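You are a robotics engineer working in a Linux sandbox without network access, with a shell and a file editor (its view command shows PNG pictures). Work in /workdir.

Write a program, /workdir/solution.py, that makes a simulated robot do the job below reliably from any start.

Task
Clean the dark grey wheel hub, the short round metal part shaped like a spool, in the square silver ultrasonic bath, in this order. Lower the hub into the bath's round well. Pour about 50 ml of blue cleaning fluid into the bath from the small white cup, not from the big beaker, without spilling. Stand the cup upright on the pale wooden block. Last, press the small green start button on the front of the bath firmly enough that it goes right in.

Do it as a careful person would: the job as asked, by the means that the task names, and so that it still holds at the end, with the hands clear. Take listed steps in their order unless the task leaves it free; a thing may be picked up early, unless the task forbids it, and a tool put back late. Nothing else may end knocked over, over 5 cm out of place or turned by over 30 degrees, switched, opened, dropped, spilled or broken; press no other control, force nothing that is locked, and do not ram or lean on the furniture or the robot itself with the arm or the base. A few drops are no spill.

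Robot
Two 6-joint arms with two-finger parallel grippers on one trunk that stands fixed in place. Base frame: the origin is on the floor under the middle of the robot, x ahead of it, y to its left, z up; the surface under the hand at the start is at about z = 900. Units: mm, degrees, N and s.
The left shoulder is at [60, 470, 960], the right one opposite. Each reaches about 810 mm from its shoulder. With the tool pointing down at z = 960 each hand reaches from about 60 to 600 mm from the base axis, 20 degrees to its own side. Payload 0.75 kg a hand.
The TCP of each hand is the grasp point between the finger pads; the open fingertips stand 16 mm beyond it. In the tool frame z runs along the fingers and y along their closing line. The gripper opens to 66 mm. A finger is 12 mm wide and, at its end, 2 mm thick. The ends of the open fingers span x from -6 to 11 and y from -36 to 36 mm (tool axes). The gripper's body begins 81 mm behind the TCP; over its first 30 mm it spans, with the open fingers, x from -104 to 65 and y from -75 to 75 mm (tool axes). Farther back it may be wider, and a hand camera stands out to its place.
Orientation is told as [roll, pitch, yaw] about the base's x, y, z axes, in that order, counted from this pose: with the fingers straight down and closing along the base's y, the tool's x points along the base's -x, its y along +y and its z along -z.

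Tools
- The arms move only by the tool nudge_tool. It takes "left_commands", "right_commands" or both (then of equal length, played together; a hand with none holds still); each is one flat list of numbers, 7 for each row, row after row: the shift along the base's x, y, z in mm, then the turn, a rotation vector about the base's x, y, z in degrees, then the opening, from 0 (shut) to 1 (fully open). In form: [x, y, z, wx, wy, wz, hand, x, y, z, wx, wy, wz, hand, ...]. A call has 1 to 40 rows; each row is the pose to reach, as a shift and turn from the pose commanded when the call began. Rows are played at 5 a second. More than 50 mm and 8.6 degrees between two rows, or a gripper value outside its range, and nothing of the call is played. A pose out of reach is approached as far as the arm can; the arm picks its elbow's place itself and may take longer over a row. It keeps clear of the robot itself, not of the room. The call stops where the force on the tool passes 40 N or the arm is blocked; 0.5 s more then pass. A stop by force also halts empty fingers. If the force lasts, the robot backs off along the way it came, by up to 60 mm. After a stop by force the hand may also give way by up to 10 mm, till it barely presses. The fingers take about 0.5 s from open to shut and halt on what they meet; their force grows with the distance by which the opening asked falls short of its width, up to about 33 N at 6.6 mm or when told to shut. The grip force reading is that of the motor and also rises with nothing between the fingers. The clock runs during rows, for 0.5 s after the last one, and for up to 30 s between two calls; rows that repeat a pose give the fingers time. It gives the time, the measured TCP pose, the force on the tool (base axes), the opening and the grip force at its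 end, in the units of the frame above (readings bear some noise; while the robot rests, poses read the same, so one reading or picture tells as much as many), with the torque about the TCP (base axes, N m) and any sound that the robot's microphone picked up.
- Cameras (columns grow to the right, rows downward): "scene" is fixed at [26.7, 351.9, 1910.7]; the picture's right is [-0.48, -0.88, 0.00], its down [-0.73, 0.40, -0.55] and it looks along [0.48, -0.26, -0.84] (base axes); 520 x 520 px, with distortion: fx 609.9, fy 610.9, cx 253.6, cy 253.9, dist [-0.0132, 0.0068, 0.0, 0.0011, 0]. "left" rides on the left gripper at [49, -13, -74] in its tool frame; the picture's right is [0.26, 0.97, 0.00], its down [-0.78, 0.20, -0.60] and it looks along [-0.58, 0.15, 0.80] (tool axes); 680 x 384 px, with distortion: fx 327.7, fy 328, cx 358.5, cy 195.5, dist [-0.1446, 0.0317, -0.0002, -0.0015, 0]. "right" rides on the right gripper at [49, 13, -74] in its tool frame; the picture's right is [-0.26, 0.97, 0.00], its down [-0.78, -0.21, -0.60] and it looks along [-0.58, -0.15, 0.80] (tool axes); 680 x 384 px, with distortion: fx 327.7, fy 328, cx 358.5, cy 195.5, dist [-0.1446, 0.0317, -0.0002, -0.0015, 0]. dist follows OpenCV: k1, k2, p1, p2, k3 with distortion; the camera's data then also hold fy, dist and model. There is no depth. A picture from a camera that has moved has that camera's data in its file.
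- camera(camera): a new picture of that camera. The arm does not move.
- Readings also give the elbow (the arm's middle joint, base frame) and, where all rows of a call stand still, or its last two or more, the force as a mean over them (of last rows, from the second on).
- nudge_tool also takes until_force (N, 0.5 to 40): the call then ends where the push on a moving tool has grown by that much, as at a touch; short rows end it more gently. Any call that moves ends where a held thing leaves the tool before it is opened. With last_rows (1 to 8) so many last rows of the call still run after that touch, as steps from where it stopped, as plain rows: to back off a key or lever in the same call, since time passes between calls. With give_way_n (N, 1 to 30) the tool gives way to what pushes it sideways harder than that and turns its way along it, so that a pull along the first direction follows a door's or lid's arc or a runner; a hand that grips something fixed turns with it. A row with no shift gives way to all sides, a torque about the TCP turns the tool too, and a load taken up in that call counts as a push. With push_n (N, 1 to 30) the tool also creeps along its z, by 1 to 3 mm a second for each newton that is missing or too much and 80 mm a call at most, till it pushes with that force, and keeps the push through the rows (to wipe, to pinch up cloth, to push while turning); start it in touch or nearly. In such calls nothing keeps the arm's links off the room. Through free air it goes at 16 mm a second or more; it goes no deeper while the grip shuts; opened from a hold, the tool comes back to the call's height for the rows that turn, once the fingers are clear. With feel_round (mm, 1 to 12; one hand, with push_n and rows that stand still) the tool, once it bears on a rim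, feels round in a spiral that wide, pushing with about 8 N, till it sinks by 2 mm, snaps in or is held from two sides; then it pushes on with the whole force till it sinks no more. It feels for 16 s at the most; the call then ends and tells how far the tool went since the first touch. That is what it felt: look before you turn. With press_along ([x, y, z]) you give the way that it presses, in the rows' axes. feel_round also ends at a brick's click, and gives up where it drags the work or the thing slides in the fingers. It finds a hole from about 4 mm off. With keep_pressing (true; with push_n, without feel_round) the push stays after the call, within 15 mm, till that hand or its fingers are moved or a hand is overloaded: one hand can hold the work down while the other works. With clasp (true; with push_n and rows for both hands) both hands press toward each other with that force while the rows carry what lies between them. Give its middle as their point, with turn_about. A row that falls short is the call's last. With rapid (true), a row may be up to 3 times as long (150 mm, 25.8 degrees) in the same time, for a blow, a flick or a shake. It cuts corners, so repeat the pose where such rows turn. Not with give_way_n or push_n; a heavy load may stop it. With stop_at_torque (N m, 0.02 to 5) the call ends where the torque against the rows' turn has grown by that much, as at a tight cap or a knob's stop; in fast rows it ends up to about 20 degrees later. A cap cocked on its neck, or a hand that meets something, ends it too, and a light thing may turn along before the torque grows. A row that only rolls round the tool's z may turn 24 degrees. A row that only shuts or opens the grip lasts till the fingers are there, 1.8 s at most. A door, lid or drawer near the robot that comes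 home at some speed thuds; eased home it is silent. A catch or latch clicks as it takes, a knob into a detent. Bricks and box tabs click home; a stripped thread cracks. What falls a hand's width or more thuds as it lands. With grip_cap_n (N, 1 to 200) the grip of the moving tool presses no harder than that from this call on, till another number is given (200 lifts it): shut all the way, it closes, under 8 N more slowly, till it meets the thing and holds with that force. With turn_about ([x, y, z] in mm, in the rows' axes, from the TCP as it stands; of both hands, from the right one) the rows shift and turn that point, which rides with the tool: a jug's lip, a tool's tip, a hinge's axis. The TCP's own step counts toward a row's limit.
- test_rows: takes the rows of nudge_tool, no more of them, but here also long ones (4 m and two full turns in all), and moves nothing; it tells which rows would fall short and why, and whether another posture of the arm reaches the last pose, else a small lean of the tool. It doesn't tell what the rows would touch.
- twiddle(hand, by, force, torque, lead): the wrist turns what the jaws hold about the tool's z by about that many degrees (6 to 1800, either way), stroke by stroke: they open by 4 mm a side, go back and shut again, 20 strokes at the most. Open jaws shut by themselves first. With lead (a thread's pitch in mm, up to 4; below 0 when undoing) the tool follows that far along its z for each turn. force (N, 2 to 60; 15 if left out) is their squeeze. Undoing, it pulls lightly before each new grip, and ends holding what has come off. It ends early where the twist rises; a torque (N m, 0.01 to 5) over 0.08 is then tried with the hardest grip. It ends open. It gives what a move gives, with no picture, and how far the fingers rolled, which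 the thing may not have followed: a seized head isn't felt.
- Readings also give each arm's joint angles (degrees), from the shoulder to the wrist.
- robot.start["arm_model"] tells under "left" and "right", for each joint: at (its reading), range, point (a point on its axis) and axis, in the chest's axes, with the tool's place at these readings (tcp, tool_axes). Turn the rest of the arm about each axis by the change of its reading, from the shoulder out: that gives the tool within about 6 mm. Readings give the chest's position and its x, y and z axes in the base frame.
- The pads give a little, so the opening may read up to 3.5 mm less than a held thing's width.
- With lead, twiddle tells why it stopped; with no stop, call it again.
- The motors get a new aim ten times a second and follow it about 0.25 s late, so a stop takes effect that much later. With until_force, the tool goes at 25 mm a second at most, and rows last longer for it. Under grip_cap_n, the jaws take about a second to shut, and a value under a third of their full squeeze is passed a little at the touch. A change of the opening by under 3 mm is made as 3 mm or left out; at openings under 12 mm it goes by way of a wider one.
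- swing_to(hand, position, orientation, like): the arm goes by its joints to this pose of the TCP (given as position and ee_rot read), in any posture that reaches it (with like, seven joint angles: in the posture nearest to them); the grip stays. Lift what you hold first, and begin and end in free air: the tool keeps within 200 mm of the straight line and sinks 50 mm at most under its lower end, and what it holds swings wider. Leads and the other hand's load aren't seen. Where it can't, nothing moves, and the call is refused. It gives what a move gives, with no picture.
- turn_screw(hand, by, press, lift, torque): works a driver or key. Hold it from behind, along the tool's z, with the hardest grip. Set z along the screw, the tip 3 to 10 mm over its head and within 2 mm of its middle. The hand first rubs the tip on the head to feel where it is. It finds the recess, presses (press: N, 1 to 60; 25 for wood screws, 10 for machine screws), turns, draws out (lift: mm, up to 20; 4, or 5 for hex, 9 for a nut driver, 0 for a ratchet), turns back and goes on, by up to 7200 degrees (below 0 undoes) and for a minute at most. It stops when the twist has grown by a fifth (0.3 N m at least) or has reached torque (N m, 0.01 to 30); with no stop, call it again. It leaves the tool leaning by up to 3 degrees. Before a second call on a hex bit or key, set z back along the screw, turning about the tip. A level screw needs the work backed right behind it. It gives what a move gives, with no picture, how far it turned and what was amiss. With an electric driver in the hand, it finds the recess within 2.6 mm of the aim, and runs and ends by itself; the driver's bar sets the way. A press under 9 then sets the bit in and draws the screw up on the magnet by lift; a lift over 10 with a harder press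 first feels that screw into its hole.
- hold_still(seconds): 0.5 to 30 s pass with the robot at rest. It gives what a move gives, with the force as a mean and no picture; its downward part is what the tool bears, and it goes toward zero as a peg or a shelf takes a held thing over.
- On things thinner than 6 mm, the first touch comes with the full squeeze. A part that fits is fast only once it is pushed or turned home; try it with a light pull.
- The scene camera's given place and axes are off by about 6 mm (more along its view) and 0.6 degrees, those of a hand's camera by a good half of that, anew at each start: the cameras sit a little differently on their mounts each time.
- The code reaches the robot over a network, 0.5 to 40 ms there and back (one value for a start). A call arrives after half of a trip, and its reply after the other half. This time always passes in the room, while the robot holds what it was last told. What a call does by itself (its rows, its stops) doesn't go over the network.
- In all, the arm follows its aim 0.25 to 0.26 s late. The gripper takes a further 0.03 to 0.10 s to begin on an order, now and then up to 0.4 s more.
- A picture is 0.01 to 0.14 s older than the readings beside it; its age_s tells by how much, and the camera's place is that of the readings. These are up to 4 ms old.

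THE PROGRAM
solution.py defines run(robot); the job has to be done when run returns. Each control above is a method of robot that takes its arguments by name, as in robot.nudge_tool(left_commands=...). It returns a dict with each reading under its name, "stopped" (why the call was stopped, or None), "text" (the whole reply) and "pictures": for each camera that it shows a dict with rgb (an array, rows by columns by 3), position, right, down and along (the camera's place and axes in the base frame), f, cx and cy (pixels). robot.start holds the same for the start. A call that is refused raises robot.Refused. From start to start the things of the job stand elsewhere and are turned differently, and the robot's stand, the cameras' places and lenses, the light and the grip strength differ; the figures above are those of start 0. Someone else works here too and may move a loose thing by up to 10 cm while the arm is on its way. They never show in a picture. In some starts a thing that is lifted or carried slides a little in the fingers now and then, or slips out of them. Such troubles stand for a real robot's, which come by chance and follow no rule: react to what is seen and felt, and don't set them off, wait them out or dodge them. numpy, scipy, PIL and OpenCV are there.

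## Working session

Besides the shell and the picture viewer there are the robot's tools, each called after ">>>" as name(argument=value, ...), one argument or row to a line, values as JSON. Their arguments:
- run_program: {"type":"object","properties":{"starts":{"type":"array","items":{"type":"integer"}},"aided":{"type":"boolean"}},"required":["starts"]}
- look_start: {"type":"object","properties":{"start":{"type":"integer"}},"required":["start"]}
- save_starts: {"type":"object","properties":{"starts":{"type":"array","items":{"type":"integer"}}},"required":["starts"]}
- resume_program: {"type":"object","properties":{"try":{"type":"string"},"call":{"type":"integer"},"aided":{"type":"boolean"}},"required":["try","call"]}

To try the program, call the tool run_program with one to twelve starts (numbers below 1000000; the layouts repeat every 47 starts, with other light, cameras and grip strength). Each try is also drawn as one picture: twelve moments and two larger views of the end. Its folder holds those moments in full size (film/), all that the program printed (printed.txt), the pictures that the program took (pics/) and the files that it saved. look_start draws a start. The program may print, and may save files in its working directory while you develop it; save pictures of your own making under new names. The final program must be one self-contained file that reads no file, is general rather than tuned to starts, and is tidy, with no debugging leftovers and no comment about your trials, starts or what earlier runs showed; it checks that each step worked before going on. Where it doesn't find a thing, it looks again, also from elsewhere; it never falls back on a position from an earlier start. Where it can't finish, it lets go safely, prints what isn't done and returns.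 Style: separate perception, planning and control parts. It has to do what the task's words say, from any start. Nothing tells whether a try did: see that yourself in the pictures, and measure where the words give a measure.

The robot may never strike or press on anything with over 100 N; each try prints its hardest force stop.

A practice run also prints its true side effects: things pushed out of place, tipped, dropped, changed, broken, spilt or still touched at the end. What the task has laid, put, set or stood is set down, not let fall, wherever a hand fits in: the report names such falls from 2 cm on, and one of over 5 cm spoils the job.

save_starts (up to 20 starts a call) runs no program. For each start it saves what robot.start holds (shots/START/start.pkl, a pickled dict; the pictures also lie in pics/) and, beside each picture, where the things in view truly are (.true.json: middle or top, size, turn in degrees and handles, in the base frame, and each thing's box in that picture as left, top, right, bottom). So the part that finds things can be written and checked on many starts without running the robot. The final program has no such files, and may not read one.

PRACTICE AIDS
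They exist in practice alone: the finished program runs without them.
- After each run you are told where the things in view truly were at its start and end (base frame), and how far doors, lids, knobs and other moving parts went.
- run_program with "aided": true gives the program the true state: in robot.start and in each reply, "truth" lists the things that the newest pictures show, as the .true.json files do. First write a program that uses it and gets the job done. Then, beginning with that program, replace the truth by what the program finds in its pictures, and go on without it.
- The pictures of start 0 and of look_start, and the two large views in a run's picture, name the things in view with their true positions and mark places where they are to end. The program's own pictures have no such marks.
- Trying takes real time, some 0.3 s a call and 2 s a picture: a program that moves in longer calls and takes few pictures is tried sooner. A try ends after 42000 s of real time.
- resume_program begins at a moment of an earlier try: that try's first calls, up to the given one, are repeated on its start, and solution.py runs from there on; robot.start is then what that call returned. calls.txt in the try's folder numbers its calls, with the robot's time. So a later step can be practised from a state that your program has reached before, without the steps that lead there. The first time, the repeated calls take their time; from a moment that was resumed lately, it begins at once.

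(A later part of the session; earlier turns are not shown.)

View /workdir/viz/a.png

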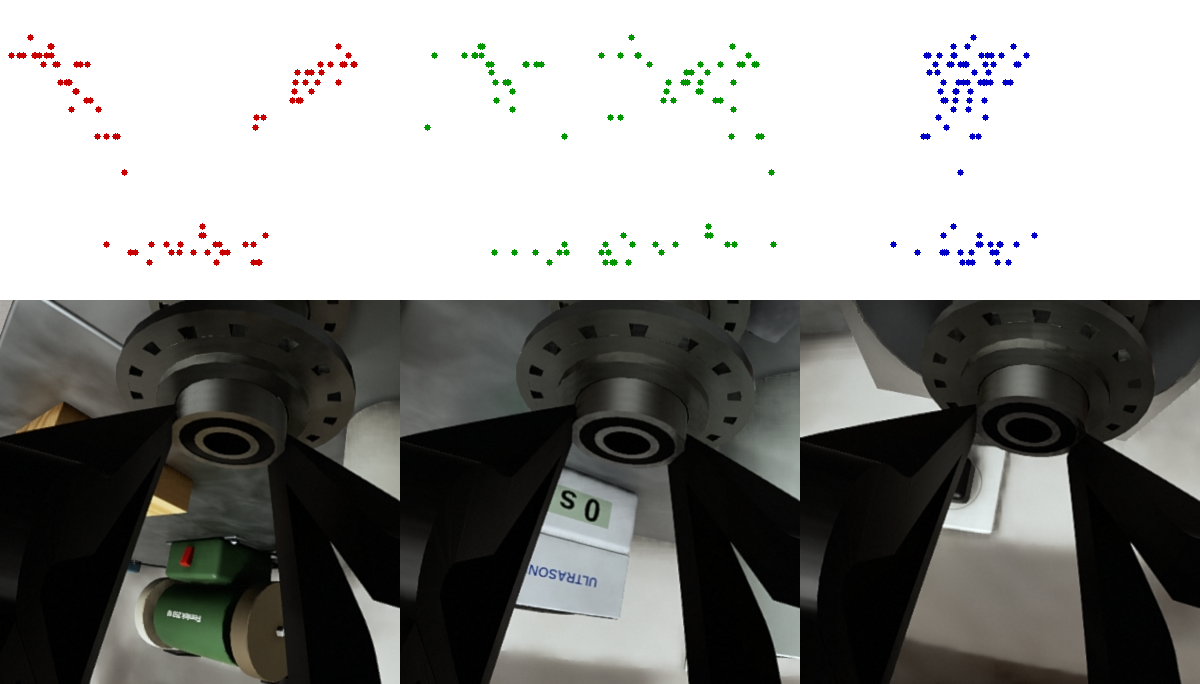

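```bash
cd /workdir && wc -l src/*.py && cat src/a_head.py src/c_plan.py
```

```text
  120 src/a_head.py
  527 src/b_percep.py
  575 src/c_plan.py
  243 src/d_control.py
  537 src/e_job.py
 2002 total
"""Cleans the wheel hub in the ultrasonic bath.

The hub is lowered into the well, 50 ml are poured in from the cup, the cup is
stood on the wooden block and the start button is pressed.

Parts: geometry, perception (outline models fitted to pictures), planning
(kinematics, clearance, choice of hand poses), control (arm motion, the steps).
Units are mm, degrees, N, s and ml; everything is in the robot's base frame.
"""
import itertools
import math
from dataclasses import dataclass, replace

import cv2
import numpy as np
from scipy.ndimage import map_coordinates
from scipy.spatial.transform import Rotation

# ----------------------------------------------------------------------------
# Geometry
# ----------------------------------------------------------------------------

BENCH_Z = 900.0
UP = np.array([0.0, 0.0, 1.0])
TOOL_DOWN = np.diag([-1.0, 1.0, -1.0])

HUB_RADIUS, HUB_SHOULDER_Z, HUB_TOP_Z, BEARING_RADIUS = 34.0, 45.0, 55.0, 16.0
CUP_FOOT_RADIUS, CUP_RIM_RADIUS, CUP_HEIGHT = 28.2, 34.0, 70.0
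CUP_WALL, CUP_FLOOR = 1.5, 2.0
BEAKER_FOOT_RADIUS, BEAKER_RIM_RADIUS, BEAKER_HEIGHT = 43.0, 48.0, 130.0
BLOCK_HALF, BLOCK_HEIGHT = np.array([70.0, 45.0]), 34.0
BATH_HALF, BATH_TOP_Z, BATH_HEIGHT, PANEL_X = 100.0, 138.3, 142.0, -105.0
WELL_RADIUS, WELL_FLOOR_RADIUS, WELL_FLOOR_Z = 87.7, 82.0, 74.3
BUTTON, BUTTON_RADIUS = np.array([-113.0, -65.0, 35.0]), 9.8
DISPLAY_Y, DISPLAY_Z = (-4.4, 65.8), (22.5, 50.7)


def lattice(xs, ys, zs):
    return np.array([(x, y, z) for x in xs for y in ys for z in zs], float)


def turn(vector):
    """The rotation matrix of a rotation vector in degrees."""
    return Rotation.from_rotvec(np.asarray(vector, float), degrees=True).as_matrix()


def turn_vector(matrix):
    return Rotation.from_matrix(matrix).as_rotvec(degrees=True)


def about_y(angle):
    c, s = math.cos(math.radians(angle)), math.sin(math.radians(angle))
    return np.array([[c, 0.0, s], [0.0, 1.0, 0.0], [-s, 0.0, c]])


def about_z(angle):
    c, s = math.cos(math.radians(angle)), math.sin(math.radians(angle))
    return np.array([[c, -s, 0.0], [s, c, 0.0], [0.0, 0.0, 1.0]])


def bearing_of(vector):
    """The angle of a vector's horizontal part against the base's x."""
    return math.degrees(math.atan2(vector[1], vector[0]))


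def length(vector):
    return float(np.linalg.norm(vector))


def unit(vectors):
    vectors = np.asarray(vectors, float)
    return vectors / np.maximum(np.linalg.norm(vectors, axis=-1, keepdims=True), 1e-9)


def turn_between(start, end):
    """The least rotation that takes one direction to another."""
    axis = np.cross(start, end)
    return turn(unit(axis) * math.degrees(math.atan2(length(axis), np.dot(start, end))))


@dataclass(frozen=True, eq=False)
class Pose:
    at: np.ndarray
    axes: np.ndarray

    def __matmul__(self, other):
        return Pose(self.place(other.at), self.axes @ other.axes)

    def inverse(self):
        return Pose(-self.axes.T @ self.at, self.axes.T)

    def place(self, points):
        """Points of this pose's own frame in the outer frame."""
        return np.asarray(points, float) @ self.axes.T + self.at

    def local(self, points):
        return (np.asarray(points, float) - self.at) @ self.axes

    def shifted(self, shift):
        return Pose(self.at + shift, self.axes)

    def nudged(self, six, pivot):
        """Shifted by six[:3] and turned by six[3:] about a point of its own frame."""
        axes = turn(six[3:]) @ self.axes
        return Pose(self.place(pivot) + six[:3] - axes @ pivot, axes)

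    def upright(self, pivot=(0.0, 0.0, 0.0)):
        """The same pose with its lean taken out, about a point of its own frame."""
        axes = turn_between(self.axes[:, 2], UP) @ self.axes
        return Pose(self.place(pivot) - axes @ pivot, axes)

    @property
    def lean(self):
        return math.degrees(math.acos(np.clip(self.axes[2, 2], -1, 1)))


def standing(x, y, z=BENCH_Z, yaw=0.0):
    return Pose(np.array([x, y, z], float), about_z(yaw))


# ----------------------------------------------------------------------------
# Planning: the arm's kinematics
# ----------------------------------------------------------------------------

JOINTS = [0, 1, 3, 4, 5, 6]  # the six of the seven told joints that move
LEAST_BEND, EASY_BEND = 7.0, 50.0  # of the elbow
SLACK_BEND = 24.0  # below it, some degrees of the elbow hardly change the reach
TRAVEL_SLACK = 100.0


def aim(heading, tilt, rolled=False):
    """Tool axes that point outward by tilt from straight down; rolled puts the camera on top."""
    return about_z(heading) @ about_y(-tilt) @ TOOL_DOWN @ about_z(180.0 * rolled)


def resampled(path, marks, wanted):
    return np.stack([np.interp(wanted, marks, angles) for angles in np.transpose(path)], 1)


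class Kinematics:
    """A waist, two links in a vertical plane and a three-axis wrist that stays bent one way."""

    def __init__(self, start, side):
        model = start["arm_model"][side]
        shoulder, elbow, wrist = (np.array(model["point"][k], float) for k in (1, 3, 5))
        self.shoulder = np.array(start["chest position"], float) + shoulder
        self.upper, self.fore = length(elbow - shoulder), length(wrist - elbow)
        self.hand = length(np.array(model["tcp"]) - wrist)
        sense = float(np.sign(model["axis"][0][2]))
        self.senses = np.array([sense, 1, 1, sense, 1, sense])
        outward = (elbow - shoulder) @ about_z(sense * model["at"][0])[:, 0]
        self.crank = math.degrees(math.atan2(outward, elbow[2] - shoulder[2])) - model["at"][1]
        self.limits = np.array(model["range"], float)[JOINTS]
        self.limits[2, 0], self.limits[4, 0] = self.crank, 0.0

    def read(self, angles):
        return np.array(angles, float)[JOINTS] * self.senses

    def elbow(self, q):
        return self.shoulder + (about_z(q[0]) @ about_y(q[1] + self.crank))[:, 2] * self.upper

    def forward(self, q):
        forearm = about_z(q[0]) @ about_y(q[1] + q[2])
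        axes = forearm @ about_z(q[3]) @ about_y(q[4]) @ about_z(q[5])
        return Pose(self.elbow(q) + forearm[:, 2] * self.fore + axes[:, 2] * self.hand, axes)

    def inverse(self, pose):
        """The joint angles for a tool pose; a pose too far off gives the stretched arm."""
        wrist = pose.at - pose.axes[:, 2] * self.hand - self.shoulder
        cosine = (wrist @ wrist - self.upper ** 2 - self.fore ** 2) / (2 * self.upper * self.fore)
        bend = max(math.acos(np.clip(cosine, -1, 1)), math.radians(LEAST_BEND))
        rise = (math.atan2(length(wrist[:2]), wrist[2])
                - math.atan2(self.fore * math.sin(bend), self.upper + self.fore * math.cos(bend)))
        return self.pointing([bearing_of(wrist), math.degrees(rise) - self.crank, math.degrees(bend) + self.crank], pose.axes)

    def pointing(self, q, axes):
        """The joint angles that keep waist, shoulder and elbow of q and give the tool these axes."""
        rest = (about_z(q[0]) @ about_y(q[1] + q[2])).T @ axes
        return np.r_[q[:3], bearing_of(rest[:, 2]), math.degrees(math.acos(np.clip(rest[2, 2], -1, 1))),
                     bearing_of([-rest[2, 0], rest[2, 1]])]

    def with_elbow(self, q, elbow):
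        """The joint angles with another elbow that, near full reach, give almost the same tool pose."""
        return self.pointing([q[0], q[1] - (elbow - q[2]) / 2, elbow], self.forward(q).axes)

    def bend(self, pose):
        return self.inverse(pose)[2] - self.crank

    def spare(self, pose):
        """By how many degrees the joints stay off their ends, the stretched arm and the straight wrist."""
        q = self.inverse(pose)
        return float(min((q - self.limits[:, 0] - [6, 4, 11, 7, 14, 7]).min(), (self.limits[:, 1] - 7 - q).min()))

    def heading(self, point):
        return bearing_of(point - self.shoulder)

    def distance(self, point):
        return length((point - self.shoulder)[:2])

    def outward(self, point):
        return about_z(self.heading(point))[:, 0]

    def swung(self, pose, angle):
        return standing(*self.shoulder, angle) @ pose.shifted(-self.shoulder)

    def strides(self, path):
        """How far the tool shifts and turns from each row of joint angles to the next."""
        poses = [self.forward(q) for q in path]
        return np.transpose([(length(b.at - a.at), length(turn_vector(b.axes @ a.axes.T))) for a, b in zip(poses, poses[1:])])

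    def way(self, q, end):
        """Joint angles along an even way round the shoulder, from q to a tool pose."""
        start, last = self.forward(q), self.inverse(end)
        if max(q[2], last[2]) - self.crank < SLACK_BEND and abs(q[2] - last[2]) < 6:
            last = self.with_elbow(last, q[2])
            end = self.forward(last)
        shares = np.linspace(0, 1, 3 + int(np.abs(last - q).max() / 2))[1:]
        swing, roll = self.heading(end.at) - self.heading(start.at), last[5] - q[5]
        end = self.swung(Pose(end.at, end.axes @ about_z(-roll)), -swing)
        six = np.r_[end.at - start.at, turn_vector(end.axes @ start.axes.T)]
        way = np.array([self.inverse(self.swung(start.nudged(share * six, np.zeros(3)), share * swing)) for share in shares])
        way[:, 5] = q[5] + (way[:, 5] - q[5] + 180) % 360 - 180 + shares * roll
        return list(way)

    def headroom(self, path):
        return min(headroom(self.forward(q).place(HAND_BODY)) for q in path)

    def arches(self, path, slack):
        """Legs that keep above a path, by at most slack mm, with shoulder and elbow rising and then sinking together."""
        shares = np.linspace(0, 1, 7)
        for apex in (0.0, 1.0, 0.5) if slack < TRAVEL_SLACK else (0.5, 0.0, 1.0):
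            even = resampled(path, np.linspace(0, 1, len(path)), np.r_[apex * shares, apex + (1 - apex) * shares[1:]])
            top, halves = even[:, 1:3].min(0), (even[:7, 1:3], even[:5:-1, 1:3])
            rising, sinking = (np.minimum(np.minimum.accumulate(half), half[0] + shares[:, None] * (top - half[0]))
                               for half in halves)
            arch = np.vstack([rising, sinking[-2::-1]])
            if (np.radians(even[:, 1:3] - arch) @ [self.upper + self.fore, self.fore]).max() <= slack:
                arch = np.array([self.pointing(np.r_[q[0], angles], self.forward(q).axes) for q, angles in zip(even, arch)])
                arch[:, 5] = even[:, 5] + (arch[:, 5] - even[:, 5] + 180) % 360 - 180
                if self.headroom(arch) > min(self.headroom(even) - 8, 28.0):
                    return [arch[:7], arch[6:]]
        even = resampled(path, np.linspace(0, 1, len(path)), np.linspace(0, 1, 13))
        return self.arches(even[:7], slack) + self.arches(even[6:], slack)

    def legs(self, path, slack, least_bend):
        """Splits a path so that near full reach shoulder and elbow never turn against each other.

        If they do, their friction reads as a force large enough to stop the arm.
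        """
        steps, legs, end = np.diff(path, axis=0), [path[:1]], 0
        for stretched, run in itertools.groupby(np.minimum(path[1:, 2], path[:-1, 2]) < least_bend + self.crank):
            start, end = end, end + len(list(run))
            opposed = start + np.flatnonzero(stretched * steps[start:end, 1] * steps[start:end, 2] < 0)
            parts = [path[start:end + 1]]
            if len(opposed):
                parts = self.arches(path[opposed[0]:opposed[-1] + 2], slack)
                parts[0] = np.vstack([path[start:opposed[0]], parts[0]])
                parts[-1] = np.vstack([parts[-1], path[opposed[-1] + 2:end + 1]])
            legs[-1:] = [np.vstack([legs[-1], parts[0][1:]]), *parts[1:]]
        return [leg for leg in legs if np.ptp(leg, axis=0).max() > 0.15] or [path]

    def pitched(self, pose, pivot, angle):
        return pose.nudged(np.r_[0, 0, 0, np.cross(self.outward(pivot), UP) * angle], pose.local(pivot))

    def leaned(self, pose, pivot, most):
        """The pose, pitched up about a point by the least angle that brings it in reach; None if none does."""
        tipped = (self.pitched(pose, pivot, angle) for angle in range(most + 1))
        return next((pose for pose in tipped if self.spare(pose) > 0), None)

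    def carried(self, pose, pivot, shift):
        """The pose with a point of it shifted; near full reach it pitches about that point, so that the elbow keeps its bend."""
        bend, pose, pivot, angle = min(self.bend(pose), EASY_BEND), pose.shifted(shift), pivot + shift, -25.0
        if bend == EASY_BEND <= self.bend(pose):
            return pose
        for step in 30.0 / 2 ** np.arange(11):
            angle += step * (self.bend(self.pitched(pose, pivot, angle + step)) < bend)
        return self.pitched(pose, pivot, angle)


class Calibration:
    """How far the joints truly stand from their readings, learnt from what is seen to be level."""
    DOUBT = np.array([0.2, 0.7, 1.0, 2.0, 2.5, 2.5])

    def __init__(self, kinematics):
        self.kinematics, self.offsets, self.covariance = kinematics, np.zeros(6), np.diag(self.DOUBT ** 2)
        self.last = np.zeros(6)

    def learn(self, q, seen, height, noise):
        """A Kalman step for a level thing at a known height; seen is its pose in the tool's frame."""
        def faults(offsets):
            pose = self.kinematics.forward(q + offsets) @ seen
            return np.r_[np.degrees(pose.axes[:2, 2]), pose.at[2] - height]

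        self.covariance += np.diag(self.DOUBT ** 2) * 0.2 * min(np.abs(q - self.last).sum() / 150, 1.0)
        slopes = np.stack([(faults(self.offsets + 0.1 * step) - faults(self.offsets)) / 0.1 for step in np.eye(6)], 1)
        fault, expected = faults(self.offsets), slopes @ self.covariance @ slopes.T + np.diag(noise) ** 2
        surprise = fault @ np.linalg.solve(expected, fault)
        gain = self.covariance @ slopes.T @ np.linalg.inv(expected) * min(1.0, 12.0 / max(surprise, 1e-6))
        self.offsets = self.offsets - gain @ fault
        self.covariance -= gain @ slopes @ self.covariance
        self.last = q


# ----------------------------------------------------------------------------
# Planning: clearance
# ----------------------------------------------------------------------------

CABINET_EDGE = np.array([680.0, 1280.0])  # x and z of the lower front edge of the cabinets over the bench
HAND_BODY = np.vstack([
    lattice((-32, 26), np.linspace(-75, 75, 7), (-78, -120)),  # the fingers' rail
    lattice((-26, 26), (-35, 0, 35), (-150, -185, -220)),  # the wrist
    lattice((50,), (-22, 0, 22), (-62, -82)), lattice((66,), (-22, 0, 22), (-71,)),  # the camera
    [(x, y, z) for x, z in ((-107, -113), (-98, -87), (-80, -78), (-90, -122), (-72, -130)) for y in (-22, 22)]])  # the bracket
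HUB_BODY = np.vstack([ring(HUB_RADIUS, z, 0, 16)[:, :3] for z in (0.0, 42.0)])
CUP_BODY = np.vstack([ring(CUP_FOOT_RADIUS, 0.0, 0, 16)[:, :3], ring(CUP_RIM_RADIUS, CUP_HEIGHT, 0, 16)[:, :3]])
< truncated lines 323-421 >
...80 * UP - back * ahead, 15 * np.cross(UP, ahead)], wrist)


def route(kinematics, start, end, height):
    """Tool poses from one place to another that pass at this height, short of the bench's back or higher over it."""
    if length((end.at - start.at)[:2]) < 30 and abs(kinematics.inverse(end)[5] - kinematics.inverse(start)[5]) < 45:
        return [end]
    reach = np.inf
    if abs(kinematics.heading(end.at) - kinematics.heading(start.at)) > 12:
        reach = max(CROSSING_REACH, min(kinematics.distance(start.at), kinematics.distance(end.at)) - 25)
        height = max(height, np.interp(reach - CROSSING_REACH, (0, 40), (height, MACHINES_Z + 55)))

    def raised(pose, least_bend):
        pose = pose.shifted(UP * max(height - pose.at[2], 0.0))
        for _ in range(30):
            if kinematics.bend(pose) < least_bend or kinematics.distance(pose.at) > reach:
                pose = pose.shifted(-8 * kinematics.outward(pose.at))
        return pose

    bends = [min(kinematics.bend(pose), EASY_BEND) - 1 for pose in (start, end)]
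    return [raised(start, bends[0]), raised(end, bends[1]), end]


def plan_view(kinematics, mount, things, point, distance, tilts, side=0):
    """A clear pose from which the hand's camera sees a point over the fingertips; rolled if a side is given."""
    options = []
    for rank, tilt in enumerate(tilts):
        for farther in (0, 40, -40, 80, -80):
            for swing in (20, 30, 45) if side else (0,):
                axes = aim(kinematics.heading(point) + side * swing, tilt, rolled=side != 0)
                pose = Pose(point - axes @ mount.place(np.array([0, -0.15, 1]) * (distance + farther)), axes)
                if clearance(hand_points(pose, FULL_OPENING), things) > 30 and pose.at[2] > BENCH_Z + 60:
                    value = merit(kinematics, [pose], FULL_OPENING, things)
                    options.append((value and value - rank - 0.05 * abs(farther) - 0.02 * swing, pose))
    return best_of(options)


def plan_hub_grip(kinematics, things, tilt):
    hub, options = things[HUB].upright(), []
    for swing in range(-45, 46, 15):
        heading = kinematics.heading(hub.at) + swing
        grip = on(hub, hub_grip(heading, tilt))
        value = merit(kinematics, [grip, backed(grip, 50, 10)], FULL_OPENING, things, [HUB])
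        options.append((value and value - 0.05 * abs(swing), heading))
    return best_of(options)


def plan_cup_grip(kinematics, things, sides=(1, -1)):
    """The heading of the grip and to which side of the arm's plane it swings."""
    cup, options = things[CUP].upright(), []
    for side in sides:
        for rank, swing in enumerate(ROLLED_SWINGS):
            heading = kinematics.heading(cup.at) + side * swing
            grip = on(cup, cup_grip(heading))
            value = merit(kinematics, [grip, backed(grip, 60), backed(grip, 0, 75)], FULL_OPENING, things, [CUP])
            options.append((value and value - 0.3 * rank - (side != sides[0]), (heading, side)))
    return best_of(options)


def turned_to(tool, heading):
    """A tool pose in a round thing's frame, turned about that thing's axis to this heading."""
    return standing(0, 0, 0, heading - bearing_of(tool.axes[:, 2])) @ tool


def way_down(kinematics, bath, down, pivot):
    """Tool poses down into the well: in over its middle, or as much nearer as the cabinets above it demand."""
    outward, way = kinematics.outward(pivot), []
    sideways = np.cross(UP, outward)
    for rise, share, most_back in ((100, 1.0, 90), (84, 1.0, 38), (62, 0.8, 32), (42, 0.4, 22), (20, 0.0, 0)):
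        shift, back = rise * UP + share * sideways * (sideways @ (bath.at - pivot)), outward @ (bath.at - pivot)
        while back < most_back and headroom(kinematics.carried(down, pivot, shift).place(HAND_BODY)) < 30:
            shift, back = shift - 4 * outward, back + 4
        way.append(kinematics.carried(down, pivot, shift))
    return way + [down]


def plan_well(kinematics, bath, grip, side):
    """The merit and the tool poses of the best way down into the well, to its side away from the pour."""
    bath, options = bath.upright(), []
    for aside, swing in itertools.product((85, 70, 55, 40, 25), (0, -12, 12, 22)):
        spot = bath.at - HUB_OFF_MIDDLE * about_z(kinematics.heading(bath.at) + side * aside)[:, 0]
        tool = turned_to(grip, kinematics.heading(spot) + swing)
        pivot = spot + (WELL_FLOOR_Z + 25) * UP
        down = kinematics.leaned(tool.shifted(spot + WELL_FLOOR_Z * UP), pivot, 10)
        if down:
            lean = (down @ grip.inverse()).lean
            way = way_down(kinematics, bath, down.shifted(UP * HUB_RADIUS * math.sin(math.radians(lean))), pivot)
            hand = np.vstack([hand_points(pose, HUB_OPENING) for pose in way])
            room = min(gaps(BATH, bath, hand).min(), 18.0) + min(gaps(BATH, bath, down.place(HAND_BODY)).min(), 14.0)
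            value = (room + min(headroom(hand), 25.0) + 0.22 * min(kinematics.bend(down), 30.0)
                     + 0.15 * aside - 0.7 * lean - 0.03 * abs(swing))
            if min(kinematics.spare(pose) for pose in way) > -2:
                options.append((value, (value, way)))
    return best_of(options) or (None, None)


def plan_low_carry(kinematics, things, tool, grip):
    """Tool poses that take the lifted hub toward the bath, low over the bench and wide of everything.

    From their end the way up to the well does not pass over the cup.  There are none if no such way is clear.
    """
    def room(pose):
        return clearance(np.vstack([hand_points(pose, HUB_OPENING), (pose @ grip.inverse()).place(HUB_BODY)]), things)

    bath, least, options = things[BATH].upright(), min(room(tool) - 3, 28.0), []
    for x, y, swing in lattice(range(-180, -360, -35), range(-150, 151, 25), (0, 20, 40)):
        spot = np.r_[bath.place([x, y, 0])[:2], (tool @ grip.inverse()).at[2]]
        end = turned_to(grip, kinematics.heading(spot) + swing).shifted(spot)
        if room(end) < 28 or kinematics.spare(end) < 0:
            continue
        off_cup = gaps(CUP, things[CUP], np.linspace(spot, bath.at + 30 * UP, 12)).min()
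        value = min(off_cup, 80) - 0.4 * math.hypot(x, y) - 0.2 * swing
        corner = kinematics.swung(tool, 0.8 * (kinematics.heading(end.at) - kinematics.heading(tool.at)))
        options += [(value + min(room(end), 45), [end]), (value + min(room(end), room(corner), 45) - 5, [corner, end])]
    for _, poses in sorted(options, key=lambda option: -option[0]):
        way = [q for a, b in zip([tool] + poses, poses) for q in kinematics.way(kinematics.inverse(a), b)]
        if all(room(kinematics.forward(q)) > least for q in way):
            return poses
    return []


def plan_hub_tilt(kinematics, bath, side):
    """How far the hand has to tilt on the hub so that it reaches into the well."""
    return best_of([(plan_well(kinematics, bath, hub_grip(0, tilt), side)[0], tilt) for tilt in (25, 30, 35, 40)])


@dataclass(frozen=True, eq=False)
class Pour:
    """Tips the held cup, sideways and forward, by rolling the last joint alone."""
    level: Pose  # the tool before it rolls
    grip: Pose
    side: int

    def rolled(self, roll):
        return Pose(self.level.at, self.level.axes @ about_z(-self.side * roll))

    def tool(self, tilt):
        rolls = np.arange(0.0, 171.0, 5.0)
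        leans = np.maximum.accumulate([(self.rolled(roll) @ self.grip.inverse()).lean for roll in rolls])
        return self.rolled(np.interp(tilt, leans, rolls))

    def shifted(self, shift):
        return replace(self, level=self.level.shifted(shift))


def tilt_leaving(volume):
    """How far a brisk pour tips the cup to leave these ml in it; some stay beyond what it would keep at rest."""
    return tilt_keeping(0.83 * volume)


def stream(cup):
    """Where the fluid may fall from a tilted cup: off its foot, off its lip and thrown past the lip."""
    way = unit(cup.axes[:, 2] * [1, 1, 0])
    down = unit(cup.axes[:, 2] * cup.axes[2, 2] - UP)
    lip = cup.place(UP * CUP_HEIGHT) + CUP_RIM_RADIUS * down
    return np.array([cup.at + CUP_FOOT_RADIUS * down, lip, lip + 25 * way])[:, :2]


def plan_pour(kinematics, things, grip, side, tilts):
    """The lowest pour over these tilts whose stream stays well inside the rim and misses the hub."""
    bath, hub, options = things[BATH].upright(), things[HUB].upright(), []
    for swing, pitch in lattice((0, -10, -20), (40, 45, 50, 55, 60), (0,))[:, :2]:
        heading = kinematics.heading(bath.at) + side * swing
        middle = Pour(Pose(bath.at + (BATH_HEIGHT + 24) * UP, aim(heading, pitch, rolled=True)), grip, side)
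        tools = [middle.tool(tilt) for tilt in tilts]
        cups = [tool @ grip.inverse() for tool in tools]
        if cups[-1].lean < tilts[-1] - 1:
            continue
        hand = np.vstack([hand_points(tool, 2 * CUP_FOOT_RADIUS) for tool in tools])
        body, falls = np.vstack([cup.place(CUP_BODY) for cup in cups]), np.array([stream(cup) for cup in cups[1:]])
        for shift in lattice(range(-48, 49, 8), range(-56, 57, 8), (0,)) @ about_z(heading).T:
            inside = WELL_RADIUS - np.linalg.norm(falls + (shift - bath.at)[:2], axis=2).max()
            if inside < 15:
                continue
            off_hub = np.linalg.norm(falls[:, 1:] + (shift - hub.at)[:2], axis=2).min() - HUB_RADIUS
            for rise in range(0, 60, 4):
                moved = shift + rise * UP
                if min(gaps(BATH, bath, hand + moved).min() - 4, gaps(BATH, bath, body + moved).min(),
                       (body + moved)[:, 2].min() - hub.at[2] - HUB_TOP_Z) > 11:
                    break
            spare = min(kinematics.spare(tool.shifted(moved)) for tool in tools)
            if spare > 0:
                value = min(inside, 35) + 0.7 * min(off_hub, 25) - 0.3 * rise - 0.2 * pitch + 0.2 * min(spare, 15)
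                options.append((value, middle.shifted(moved)))
    return best_of(options)


def before_pour(kinematics, pour):
    """The tool with the cup upright over the well."""
    at = pour.level.at - 30 * kinematics.outward(pour.level.at)
    at[2] = max(at[2] + 12, TRAVEL_Z - 10)
    pose = Pose(at, turned_to(pour.grip, kinematics.heading(at) + ROLLED_SWINGS[0] * pour.side).axes)
    return kinematics.leaned(pose, at, 20) or pose


def after_pour(kinematics, pour, bend):
    """Joint angles with the cup righted and lifted by the shoulder, and with the elbow then bent at least so far.

    At the top the hand pitches down, to keep off the cabinets.
    """
    q = kinematics.inverse(pour.level)
    upright = turned_to(pour.grip, ROLLED_SWINGS[0] * pour.side).axes
    bent = kinematics.pointing([q[0], q[1], max(q[2], bend + kinematics.crank)], about_z(q[0]) @ upright)
    while kinematics.forward(bent).at[2] < HUB_TRAVEL_Z and bent[1] > -30:
        bent = kinematics.pointing(bent - np.eye(6)[1], about_z(q[0]) @ upright)
    return kinematics.pointing([q[0], bent[1], q[2]], about_z(q[0]) @ about_y(0.7 * (bent[2] - q[2])) @ upright), bent


def stand_poses(kinematics, grip, spot, heading):
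    """The tool with the held cup over a spot and with the cup on it; None if that is out of reach."""
    down = kinematics.leaned(turned_to(grip, heading).shifted(spot), spot, 14)
    if not down:
        return None
    down = down.shifted(UP * CUP_FOOT_RADIUS * math.sin(math.radians((down @ grip.inverse()).lean)))
    return kinematics.carried(down, spot, 40 * UP), down


def plan_stand(kinematics, things, grip, side, spot):
    """The merit and the hand's heading for standing the cup on a spot."""
    options = []
    for rank, swing in enumerate(ROLLED_SWINGS):
        heading = kinematics.heading(spot) + side * swing
        poses = stand_poses(kinematics, grip, spot, heading)
        value = poses and merit(kinematics, [*poses, withdrawn(kinematics, poses[1])], FULL_OPENING, things, [CUP])
        if value is not None:
            options.append((value - 1.5 * (poses[1] @ grip.inverse()).lean - 0.3 * rank, heading))
    return max(options, default=(None, None))


def press_pose(bath, axes, depth=0.0):
    """The tool with the shut fingertips' foremost corner on the middle of the button, or so much deeper."""
    return Pose(bath.place(BUTTON + [depth, 0, 0]) - axes @ [FINGER_TIP_X[0], 0, FINGER_TIP_Z], axes)


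def before_button(bath, axes):
    return press_pose(bath, axes, -45.0).shifted(30 * UP)


def plan_press(kinematics, things):
    """The merit and the tool's axes for pressing the button."""
    bath, options = things[BATH].upright(), []
    for tilt, swing in itertools.product((56, 50), (0, -12, 12, -22, 22, -30, 30, -36, 36, -44, 44)):
        axes = aim(bearing_of(bath.axes[:, 0]) + swing, tilt)
        pressing, way = press_pose(bath, axes), [before_button(bath, axes).shifted(up * UP) for up in (0, 35, 70)]
        values = [merit(kinematics, way, FULL_OPENING, things), merit(kinematics, [pressing], 0.0, things, [BATH])]
        if None not in values and gaps(BATH, bath, pressing.place(HAND_BODY)).min() > 9:
            options.append((min(values) - 0.15 * abs(swing) + 0.3 * (tilt - 56), swing, axes))
    return max(options, key=lambda option: option[0], default=(None, None, None))[::2]


@dataclass(frozen=True, eq=False)
class Ending:
    """Where on the block the cup is stood, in which heading of the hand, and the tool's axes at the button."""
    spot: np.ndarray
    heading: float
    press: np.ndarray


def plan_ending(kinematics, things, grip, side):
    """Picks among the spots that bear the cup's whole foot one that leaves room to press the button."""
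    block, options = things[BLOCK].upright(BLOCK.pivot), []
    for x, y in ((0, 0), (-17, 0), (17, 0), (0, -8), (0, 8), (-32, -7), (-32, 7), (32, -7), (32, 7)):
        spot = block.place([x, y, BLOCK_HEIGHT])
        standing_value, heading = plan_stand(kinematics, things, grip, side, spot)
        if heading is not None:
            pressing_value, press = plan_press(kinematics, {**things, CUP: standing(*spot)})
            if press is not None:
                options.append((standing_value + pressing_value - 0.15 * abs(x) - 0.4 * abs(y), Ending(spot, heading, press)))
    return best_of(options)


def plan_watch(kinematics, view, mount, points):
    """A pose for the idle hand, out of the working arm's way, in which its camera sees most of these groups of points."""
    options = []
    for place, heading, pitch in itertools.product(([230, 40, 270], [330, 20, 300]), range(50, 101, 5), range(110, 141, 5)):
        along = about_z(heading) @ about_y(pitch) @ UP
        right = unit(np.cross(UP, along))
        view.pose = Pose(kinematics.shoulder + place, np.c_[right, np.cross(along, right), along])
        tool = view.pose @ mount.inverse()
        shares = [view.shows(view.project(group)).mean() for group in points]
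        options.append((min(shares) + sum(shares) if kinematics.spare(tool) > 0 else None, tool))
    return best_of(options)
```

```bash
cd /workdir && cat src/d_control.py
```

```text
# ----------------------------------------------------------------------------
# Control: the arm
# ----------------------------------------------------------------------------

ROW_SHIFT, ROW_JOINT_TURNS = 18.0, np.array([4.0, 3.0, 4.0, 6.0, 4.0, 9.0])  # for each row, at a pace of 1
PLAIN_ROW, MOST_ROW_TURN, ROWS_A_CALL = (49.0, 8.4), 23.0, 40
STRETCHED_PACE = 1.6
JOINT_FRICTION = np.array([0.12, 0.7, 0.5, 0.25, 0.22, 0.22])  # degrees by which a joint trails its command
MOST_SAG = np.array([1.0, 5.0, 4.0, 2.5, 3.0, 2.5])


class Setback(Exception):
    """A step has gone wrong; a new attempt may mend that."""


def friction_share(bend):
    """How large friction reads as a force at this bend of the elbow, against its peak at 20 degrees."""
    ratio = math.sin(math.radians(bend / 2)) / math.sin(math.radians(10.0))
    return 2 * ratio / (1 + ratio ** 2)


def eased(count, depth):
    """Shares of a way for so many rows, slower at both ends."""
    shares = np.linspace(0, 1, 1 + count)
    return shares - depth * np.sin(2 * np.pi * shares) / (2 * np.pi)


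class Motion:
    """Rows of joint commands to be played in one go; each leads the wanted angles by the joints' friction and sag."""

    def __init__(self, arm):
        self.arm, self.kinematics = arm, arm.kinematics
        self.q, self.lead, self.opening = arm.q, arm.command - arm.q, arm.opening
        self.senses, self.rows = np.zeros(6), []

    @property
    def offsets(self):
        return self.arm.calibration.offsets

    @property
    def tool(self):
        return self.kinematics.forward(self.q + self.offsets)

    def path(self, poses):
        path = [self.q + self.offsets]
        for pose in poses:
            path += self.kinematics.way(path[-1], pose)
        return np.array(path) - self.offsets

    def hold(self, rows):
        self.rows += [np.r_[self.q + self.lead, self.opening]] * rows
        return self

    def fingers(self, opening, rows=0):
        self.opening = opening
        return self.hold(rows)

    def relax(self):
        """Takes back the lead, so that the joints press on nothing."""
        self.lead, self.senses = self.arm.sag, np.zeros(6)
        return self.hold(1)

    def push(self, shift):
        """Shifts the command further into what the tool touches."""
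        command = self.q + self.lead
        self.lead = self.kinematics.way(command, self.kinematics.forward(command).shifted(shift))[-1] - self.q
        return self.hold(2)

    def step(self, before, q, least):
        arm, moving = self.arm, np.abs(q - before) > least
        self.q, self.senses = q, np.where(moving, np.sign(q - before), self.senses)
        self.lead = np.where(moving, arm.sag + self.senses * arm.friction, self.lead)
        if moving[1] != moving[2] and q[2] - self.kinematics.crank < arm.wary_bend:
            busy, idle = (1, 2) if moving[1] else (2, 1)
            self.lead[idle], self.senses[idle] = arm.sag[idle] + 0.3 * self.senses[busy] * arm.friction[idle], 0.0
        self.hold(1)

    def along(self, path, pace=1.0, slack=15.0):
        for number, leg in enumerate(self.kinematics.legs(path, slack, self.arm.wary_bend)):
            self.hold(2 if number else 0)
            shifts, turns = self.kinematics.strides(leg)
            rows = np.c_[shifts / ROW_SHIFT, np.abs(np.diff(leg, axis=0)) / ROW_JOINT_TURNS].max(1) + 1e-6
            stretched = np.minimum(leg[1:, 2], leg[:-1, 2]) - self.kinematics.crank < self.arm.wary_bend
            marks = np.r_[0.0, np.cumsum(rows / np.where(stretched, min(pace, STRETCHED_PACE), pace))]
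            for count in itertools.count(1 + int(max(marks[-1], turns.sum() / MOST_ROW_TURN))):
                angles = resampled(leg, marks, marks[-1] * eased(count, 0.4 if pace < 2 else 0.6))
                if self.kinematics.strides(angles)[1].max() < MOST_ROW_TURN:
                    break
            for before, q in zip(angles, angles[1:]):
                self.step(before, q, 0.05 / len(angles))
        return self

    def through(self, *poses, pace=1.0, slack=15.0):
        return self.along(self.path(poses), pace, slack)

    def straight(self, q, pace):
        """Turns all joints evenly to these angles."""
        return self.along(np.linspace(self.q, q - self.offsets, 12), pace)

    def roll(self, pose, rate):
        """Turns the last joint alone to where this pose has it, at so many degrees a second."""
        change = np.eye(6)[5] * (self.kinematics.inverse(pose) - self.offsets - self.q)
        angles = self.q + eased(1 + int(5 * length(change) / rate), 0.5)[:, None] * change
        for before, q in zip(angles, angles[1:]):
            self.step(before, q, 1e-6)
        return self


class Arm:
    """Brings one arm's joints to wanted readings, and learns their friction and sag as it goes."""

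    def __init__(self, robot, side):
        self.robot, self.side = robot, side
        self.kinematics = Kinematics(robot.start, side)
        self.calibration = Calibration(self.kinematics)
        self.take(robot.start)
        self.command, self.opening, self.home = self.q, FULL_OPENING, self.tool
        self.sag, self.friction, self.senses = np.zeros(6), JOINT_FRICTION.copy(), np.zeros(6)
        self.false_forces, self.clicked = [], False

    def take(self, reply):
        self.reply, self.width = reply, reply[self.side + "_width"]
        self.q = self.kinematics.read(reply[self.side + "_joint angles"])

    @property
    def tool(self):
        return self.kinematics.forward(self.q + self.calibration.offsets)

    @property
    def wary_bend(self):
        """The elbow's bend below which the joints' friction may read as a force that stops the arm."""
        peak = np.percentile(self.false_forces, 85) if len(self.false_forces) > 3 else 45.0
        return max((bend for bend in range(20, 70) if peak * friction_share(bend) > 35.0), default=0)

    def within_limits(self, commands):
        return np.clip(commands, self.kinematics.limits[:, 0] + 6, self.kinematics.limits[:, 1] - 6)

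    def swing(self, command):
        """Goes to a joint command in a way that makes the commanded pose known exactly."""
        self.command = self.within_limits(command)
        pose, like = self.kinematics.forward(self.command), np.zeros(7)
        like[JOINTS] = self.command * self.kinematics.senses
        angles = Rotation.from_matrix(pose.axes @ TOOL_DOWN).as_euler("xyz", degrees=True)
        try:
            self.take(self.robot.swing_to(hand=self.side, position=pose.at.tolist(), orientation=angles.tolist(),
                                          like=like.tolist()))
        except self.robot.Refused as refusal:
            self.command = self.q
            raise Setback("the arm cannot swing there: %s" % refusal)
        dev_move(self, [self.command])  # DEV

    def play(self, rows, **options):
        """Plays rows of joint commands and openings; tells whether all of them ran."""
        commands = self.within_limits(rows[:, :6])
        poses = [self.kinematics.forward(q) for q in [self.command, *commands]]
        if np.any(self.kinematics.strides([self.command, *commands]).max(1) > PLAIN_ROW):
            options["rapid"] = True
        flat = np.ravel([np.r_[pose.at - poses[0].at, turn_vector(pose.axes @ poses[0].axes.T), opening / FULL_OPENING]
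                         for pose, opening in zip(poses[1:], rows[:, 6])])
        try:
            self.take(self.robot.nudge_tool(**{self.side + "_commands": flat.tolist()}, **options))
        except self.robot.Refused as refusal:
            raise Setback("a move was refused: %s" % refusal)
        self.command, self.opening = commands[-1], rows[-1, 6]
        self.clicked = self.clicked or "click" in str(self.reply.get("heard"))
        dev_move(self, commands)  # DEV
        return not self.reply["stopped"] and not any("out of reach" in key for key in self.reply)

    def perform(self, motion, free=True, **options):
        """Plays a motion and tells whether it ran to its end; a slip or a real obstacle is a setback."""
        start, rows = self.q, np.array(motion.hold(1).rows)
        for part in np.array_split(rows, -(-len(rows) // ROWS_A_CALL)):
            if not self.play(part, **options):
                reason = self.reply["stopped"] or "a pose is out of reach"
                self.swing(self.q + self.sag)
                if "left the tool" in reason or self.reply["stopped"] or self.q[2] - self.kinematics.crank > 65:
                    raise Setback(reason)
                self.false_forces = [max(self.false_forces + [40.0]) + 4] * 20
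                return False
        if free:
            self.learn(motion, short=np.abs(self.q - start).max() < 6)
        return True

    def learn(self, motion, short):
        """What a joint trails by in free air is its sag plus its friction; a short move back tells the two apart.

        Near full reach the elbow comes to rest anywhere within some degrees, which tells nothing.
        """
        senses, bend = motion.senses, self.q[2] - self.kinematics.crank
        lead = self.command - (self.q if bend > EASY_BEND - 5 else self.kinematics.with_elbow(self.q, motion.q[2]))
        surplus = senses * (lead - self.sag) - self.friction
        friction = self.friction + 0.35 * surplus * (short & (senses * self.senses < 0))
        self.friction = np.clip(friction, 0.4 * JOINT_FRICTION, 2.0 * JOINT_FRICTION)
        self.sag = np.clip(np.where(senses != 0, lead - senses * self.friction, self.sag), -MOST_SAG, MOST_SAG)
        self.senses = np.where(senses != 0, senses, self.senses)
        if senses[1] * senses[2] < 0 and bend < 100:
            self.false_forces.append(length(self.reply[self.side + "_force"]) / friction_share(bend))

    def follow(self, path, pace=1.0, slack=15.0, free=True, after=None):
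        """Leads the joints along a path, at once after another motion if one is given; takes it up again after a stop."""
        stalls = 0
        for _ in range(10):
            before = self.tool
            if self.perform((after or Motion(self)).along(path, pace, slack), free):
                return
            stalls = stalls + 1 if length(self.tool.at - before.at) < 5 else 0
            if stalls > 3:
                break
            nearest = np.abs(path - self.q)[:, :5].sum(1).argmin()
            path, after = np.vstack([self.q, path[min(nearest + 1, len(path) - 1):]]), None
        raise Setback("the arm is blocked")

    def move(self, *poses, within=None, pace=1.0, slack=15.0, free=True, after=None):
        """Moves the tool through poses and, if asked, homes in till it is within some mm of the last."""
        path = (after or Motion(self)).path(poses)
        self.follow(path, pace, slack, free, after)
        goal = self.kinematics.forward(path[-1] + self.calibration.offsets)
        dev_err(self, goal, 0)  # DEV
        for _ in range(6 if within else 0):
            tool = self.tool
            if max(length(goal.at - tool.at), 1.5 * length(turn_vector(goal.axes @ tool.axes.T))) < within:
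                break
            self.follow(np.array([self.q, path[-1]]))
            dev_err(self, goal, _ + 1)  # DEV

    def travel(self, pose, height, within=None, pace=1.3):
        """Moves the tool to a pose by way of a safe height."""
        self.move(*route(self.kinematics, self.tool, pose, height), within=within, pace=pace, slack=TRAVEL_SLACK)

    def lower(self, pose, pace=0.6):
        """Leads the tool below a pose till it stays behind; tells whether it is borne at about the pose's height."""
        above = np.inf
        for depth in (10.0, 18.0, 26.0):
            self.move(pose.shifted(-depth * UP), pace=pace, slack=25.0, free=False)
            before, above = above, self.tool.at[2] - pose.at[2]
            print("  lower", depth, (self.tool.at - pose.at).round(1), self.reply["t"])  # DEV
            if abs(above) < 4.0 or before - above < 2.5 or above + depth > 22.0:
                return above < 20.0
        return False

    def grip(self, force):
        """Shuts the fingers on a thing; a light grip takes longer."""
        self.perform(Motion(self).fingers(0.0, 3 if force > 30 else 7), grip_cap_n=force)
```

```bash
cd /workdir && sed -n 196,305p src/c_plan.py
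```

```text
def hand_points(tool, opening):
    blade = np.vstack([FINGER_BLADE, (FINGER_BLADE[[0, 1]] + FINGER_BLADE[[6, 5]]) / 2, FINGER_ROOT])
    return tool.place(np.vstack([HAND_BODY, finger_points(blade, 1, opening), finger_points(blade, -1, opening)]))


def arm_points(kinematics, tool, opening):
    wrist, elbow = tool.at - tool.axes[:, 2] * kinematics.hand, kinematics.elbow(kinematics.inverse(tool))
    forearm = wrist + np.linspace(0, 0.7, 5)[:, None] * (elbow - wrist) - 35 * UP
    sideways = 30 * np.cross(kinematics.outward(wrist), UP)
    return np.vstack([hand_points(tool, opening), forearm + sideways, forearm - sideways])


def gaps(shape, pose, points):
    """How far each point is from a standing thing; below zero inside it."""
    local = pose.upright().local(points)
    radius, above = np.linalg.norm(local[:, :2], axis=1), local[:, 2] - shape.height
    if shape in (BLOCK, BATH):
        beyond = np.abs(local[:, :2]) - (BLOCK_HALF if shape is BLOCK else (-PANEL_X, BATH_HALF))
        beside = np.linalg.norm(np.maximum(beyond, 0), axis=1) + np.minimum(beyond.max(1), 0)
        if shape is BATH:
            beside = np.maximum(beside, WELL_RADIUS - 3 - radius)
    else:
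        beside = radius - (BEAKER_RIM_RADIUS if shape is BEAKER else CUP_RIM_RADIUS)
    return np.hypot(np.maximum(beside, 0), np.maximum(above, 0)) + np.minimum(np.maximum(beside, above), 0)


def headroom(points):
    short = CABINET_EDGE - points[:, ::2]
    return (np.linalg.norm(np.maximum(short, 0), axis=1) + np.minimum(short.max(1), 0)).min()


def clearance(points, things, skip=()):
    return min(100.0, headroom(points), *[gaps(shape, pose, points).min() for shape, pose in things.items() if shape not in skip])


def merit(kinematics, poses, opening, things, skip=()):
    """How good a row of tool poses is: by its clearance, then by its joints' room; None if out of reach."""
    spare = min(kinematics.spare(pose) for pose in poses)
    if spare <= -1:
        return None
    room = clearance(np.vstack([arm_points(kinematics, pose, opening) for pose in poses]), things, skip)
    bend = min(kinematics.bend(pose) for pose in poses)
    return min(room, 15.0) + 0.2 * min(room, 40.0) + 0.3 * min(spare, 12.0) + 0.1 * min(bend, EASY_BEND)


def best_of(options):
    """The plan with the highest merit among (merit, plan) pairs; None if there is none."""
    options = [option for option in options if option[0] is not None]
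    return max(options, key=lambda option: option[0])[1] if options else None


# ----------------------------------------------------------------------------
# Planning: hand poses for the steps
# ----------------------------------------------------------------------------

HUB_OPENING, CUP_GRIP_TILT = 40.0, 45.0
TRAVEL_Z, HUB_TRAVEL_Z, HUB_OFF_MIDDLE = 1105.0, 1135.0, 37.0
CROSSING_REACH, MACHINES_Z = 620.0, 1110.0  # beyond this reach machines of this height may stand on the bench
ROLLED_SWINGS = (20, 12, 28, 36, 45, 55)  # heading against the arm's plane; without it the last joint is at its end


def hub_grip(heading, tilt):
    """The tool in the hub's frame: the fingertips' low corners beside the bearing, on the shoulder."""
    axes = aim(heading, tilt)
    return Pose(about_z(heading) @ [-1.5, 0, HUB_SHOULDER_Z] - axes @ [FINGER_TIP_X[1], 0, FINGER_TIP_Z], axes)


def pinched_height(grip):
    """How many mm of the hub's bearing lie between the fingers' faces."""
    heights = np.linspace(HUB_SHOULDER_Z, HUB_TOP_Z, 41)
    x, _, z = grip.local(np.outer(heights, UP)).T
    behind = FINGER_TIP_Z - z
    between = (behind > 0) & (x > FINGER_TIP_X[0] - 0.34 * behind) & (x < FINGER_TIP_X[1] + 0.25 * behind)
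    return float(between.mean() * np.ptp(heights))


def cup_grip(heading):
    """The tool in the cup's frame: the fingers round its narrow foot, the camera over its mouth."""
    axes = aim(heading, CUP_GRIP_TILT, rolled=True)
    return Pose(about_z(heading) @ [2.0, 0, 13.0] - axes @ [FINGER_TIP_X[0], 0, FINGER_TIP_Z], axes)


def on(thing, grip):
    """A grip that is given along the base's axes, set on a thing as it was seen."""
    return Pose(thing.at, turn_between(UP, thing.axes[:, 2])) @ grip


def backed(pose, back, up=0.0):
    return pose.shifted(-back * pose.axes[:, 2] + up * UP)


def withdrawn(kinematics, tool):
    """Back and up from what the open fingers stand round; the hand pitches down so that the elbow keeps its bend."""
    ahead, wrist = unit(tool.axes[:, 2] * [1, 1, 0]), -kinematics.hand * UP
    reach = tool.place(wrist) - kinematics.shoulder
    back = np.clip(80 * reach[2] / max(reach @ ahead, 150.0), 0, 50) + 5
    return tool.nudged(np.r_[80 * UP - back * ahead, 15 * np.cross(UP, ahead)], wrist)


def route(kinematics, start, end, height):
    """Tool poses from one place to another that pass at this height, short of the bench's back or higher over it."""
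    if length((end.at - start.at)[:2]) < 30 and abs(kinematics.inverse(end)[5] - kinematics.inverse(start)[5]) < 45:
        return [end]
    reach = np.inf
    if abs(kinematics.heading(end.at) - kinematics.heading(start.at)) > 12:
        reach = max(CROSSING_REACH, min(kinematics.distance(start.at), kinematics.distance(end.at)) - 25)
        height = max(height, np.interp(reach - CROSSING_REACH, (0, 40), (height, MACHINES_Z + 55)))
```

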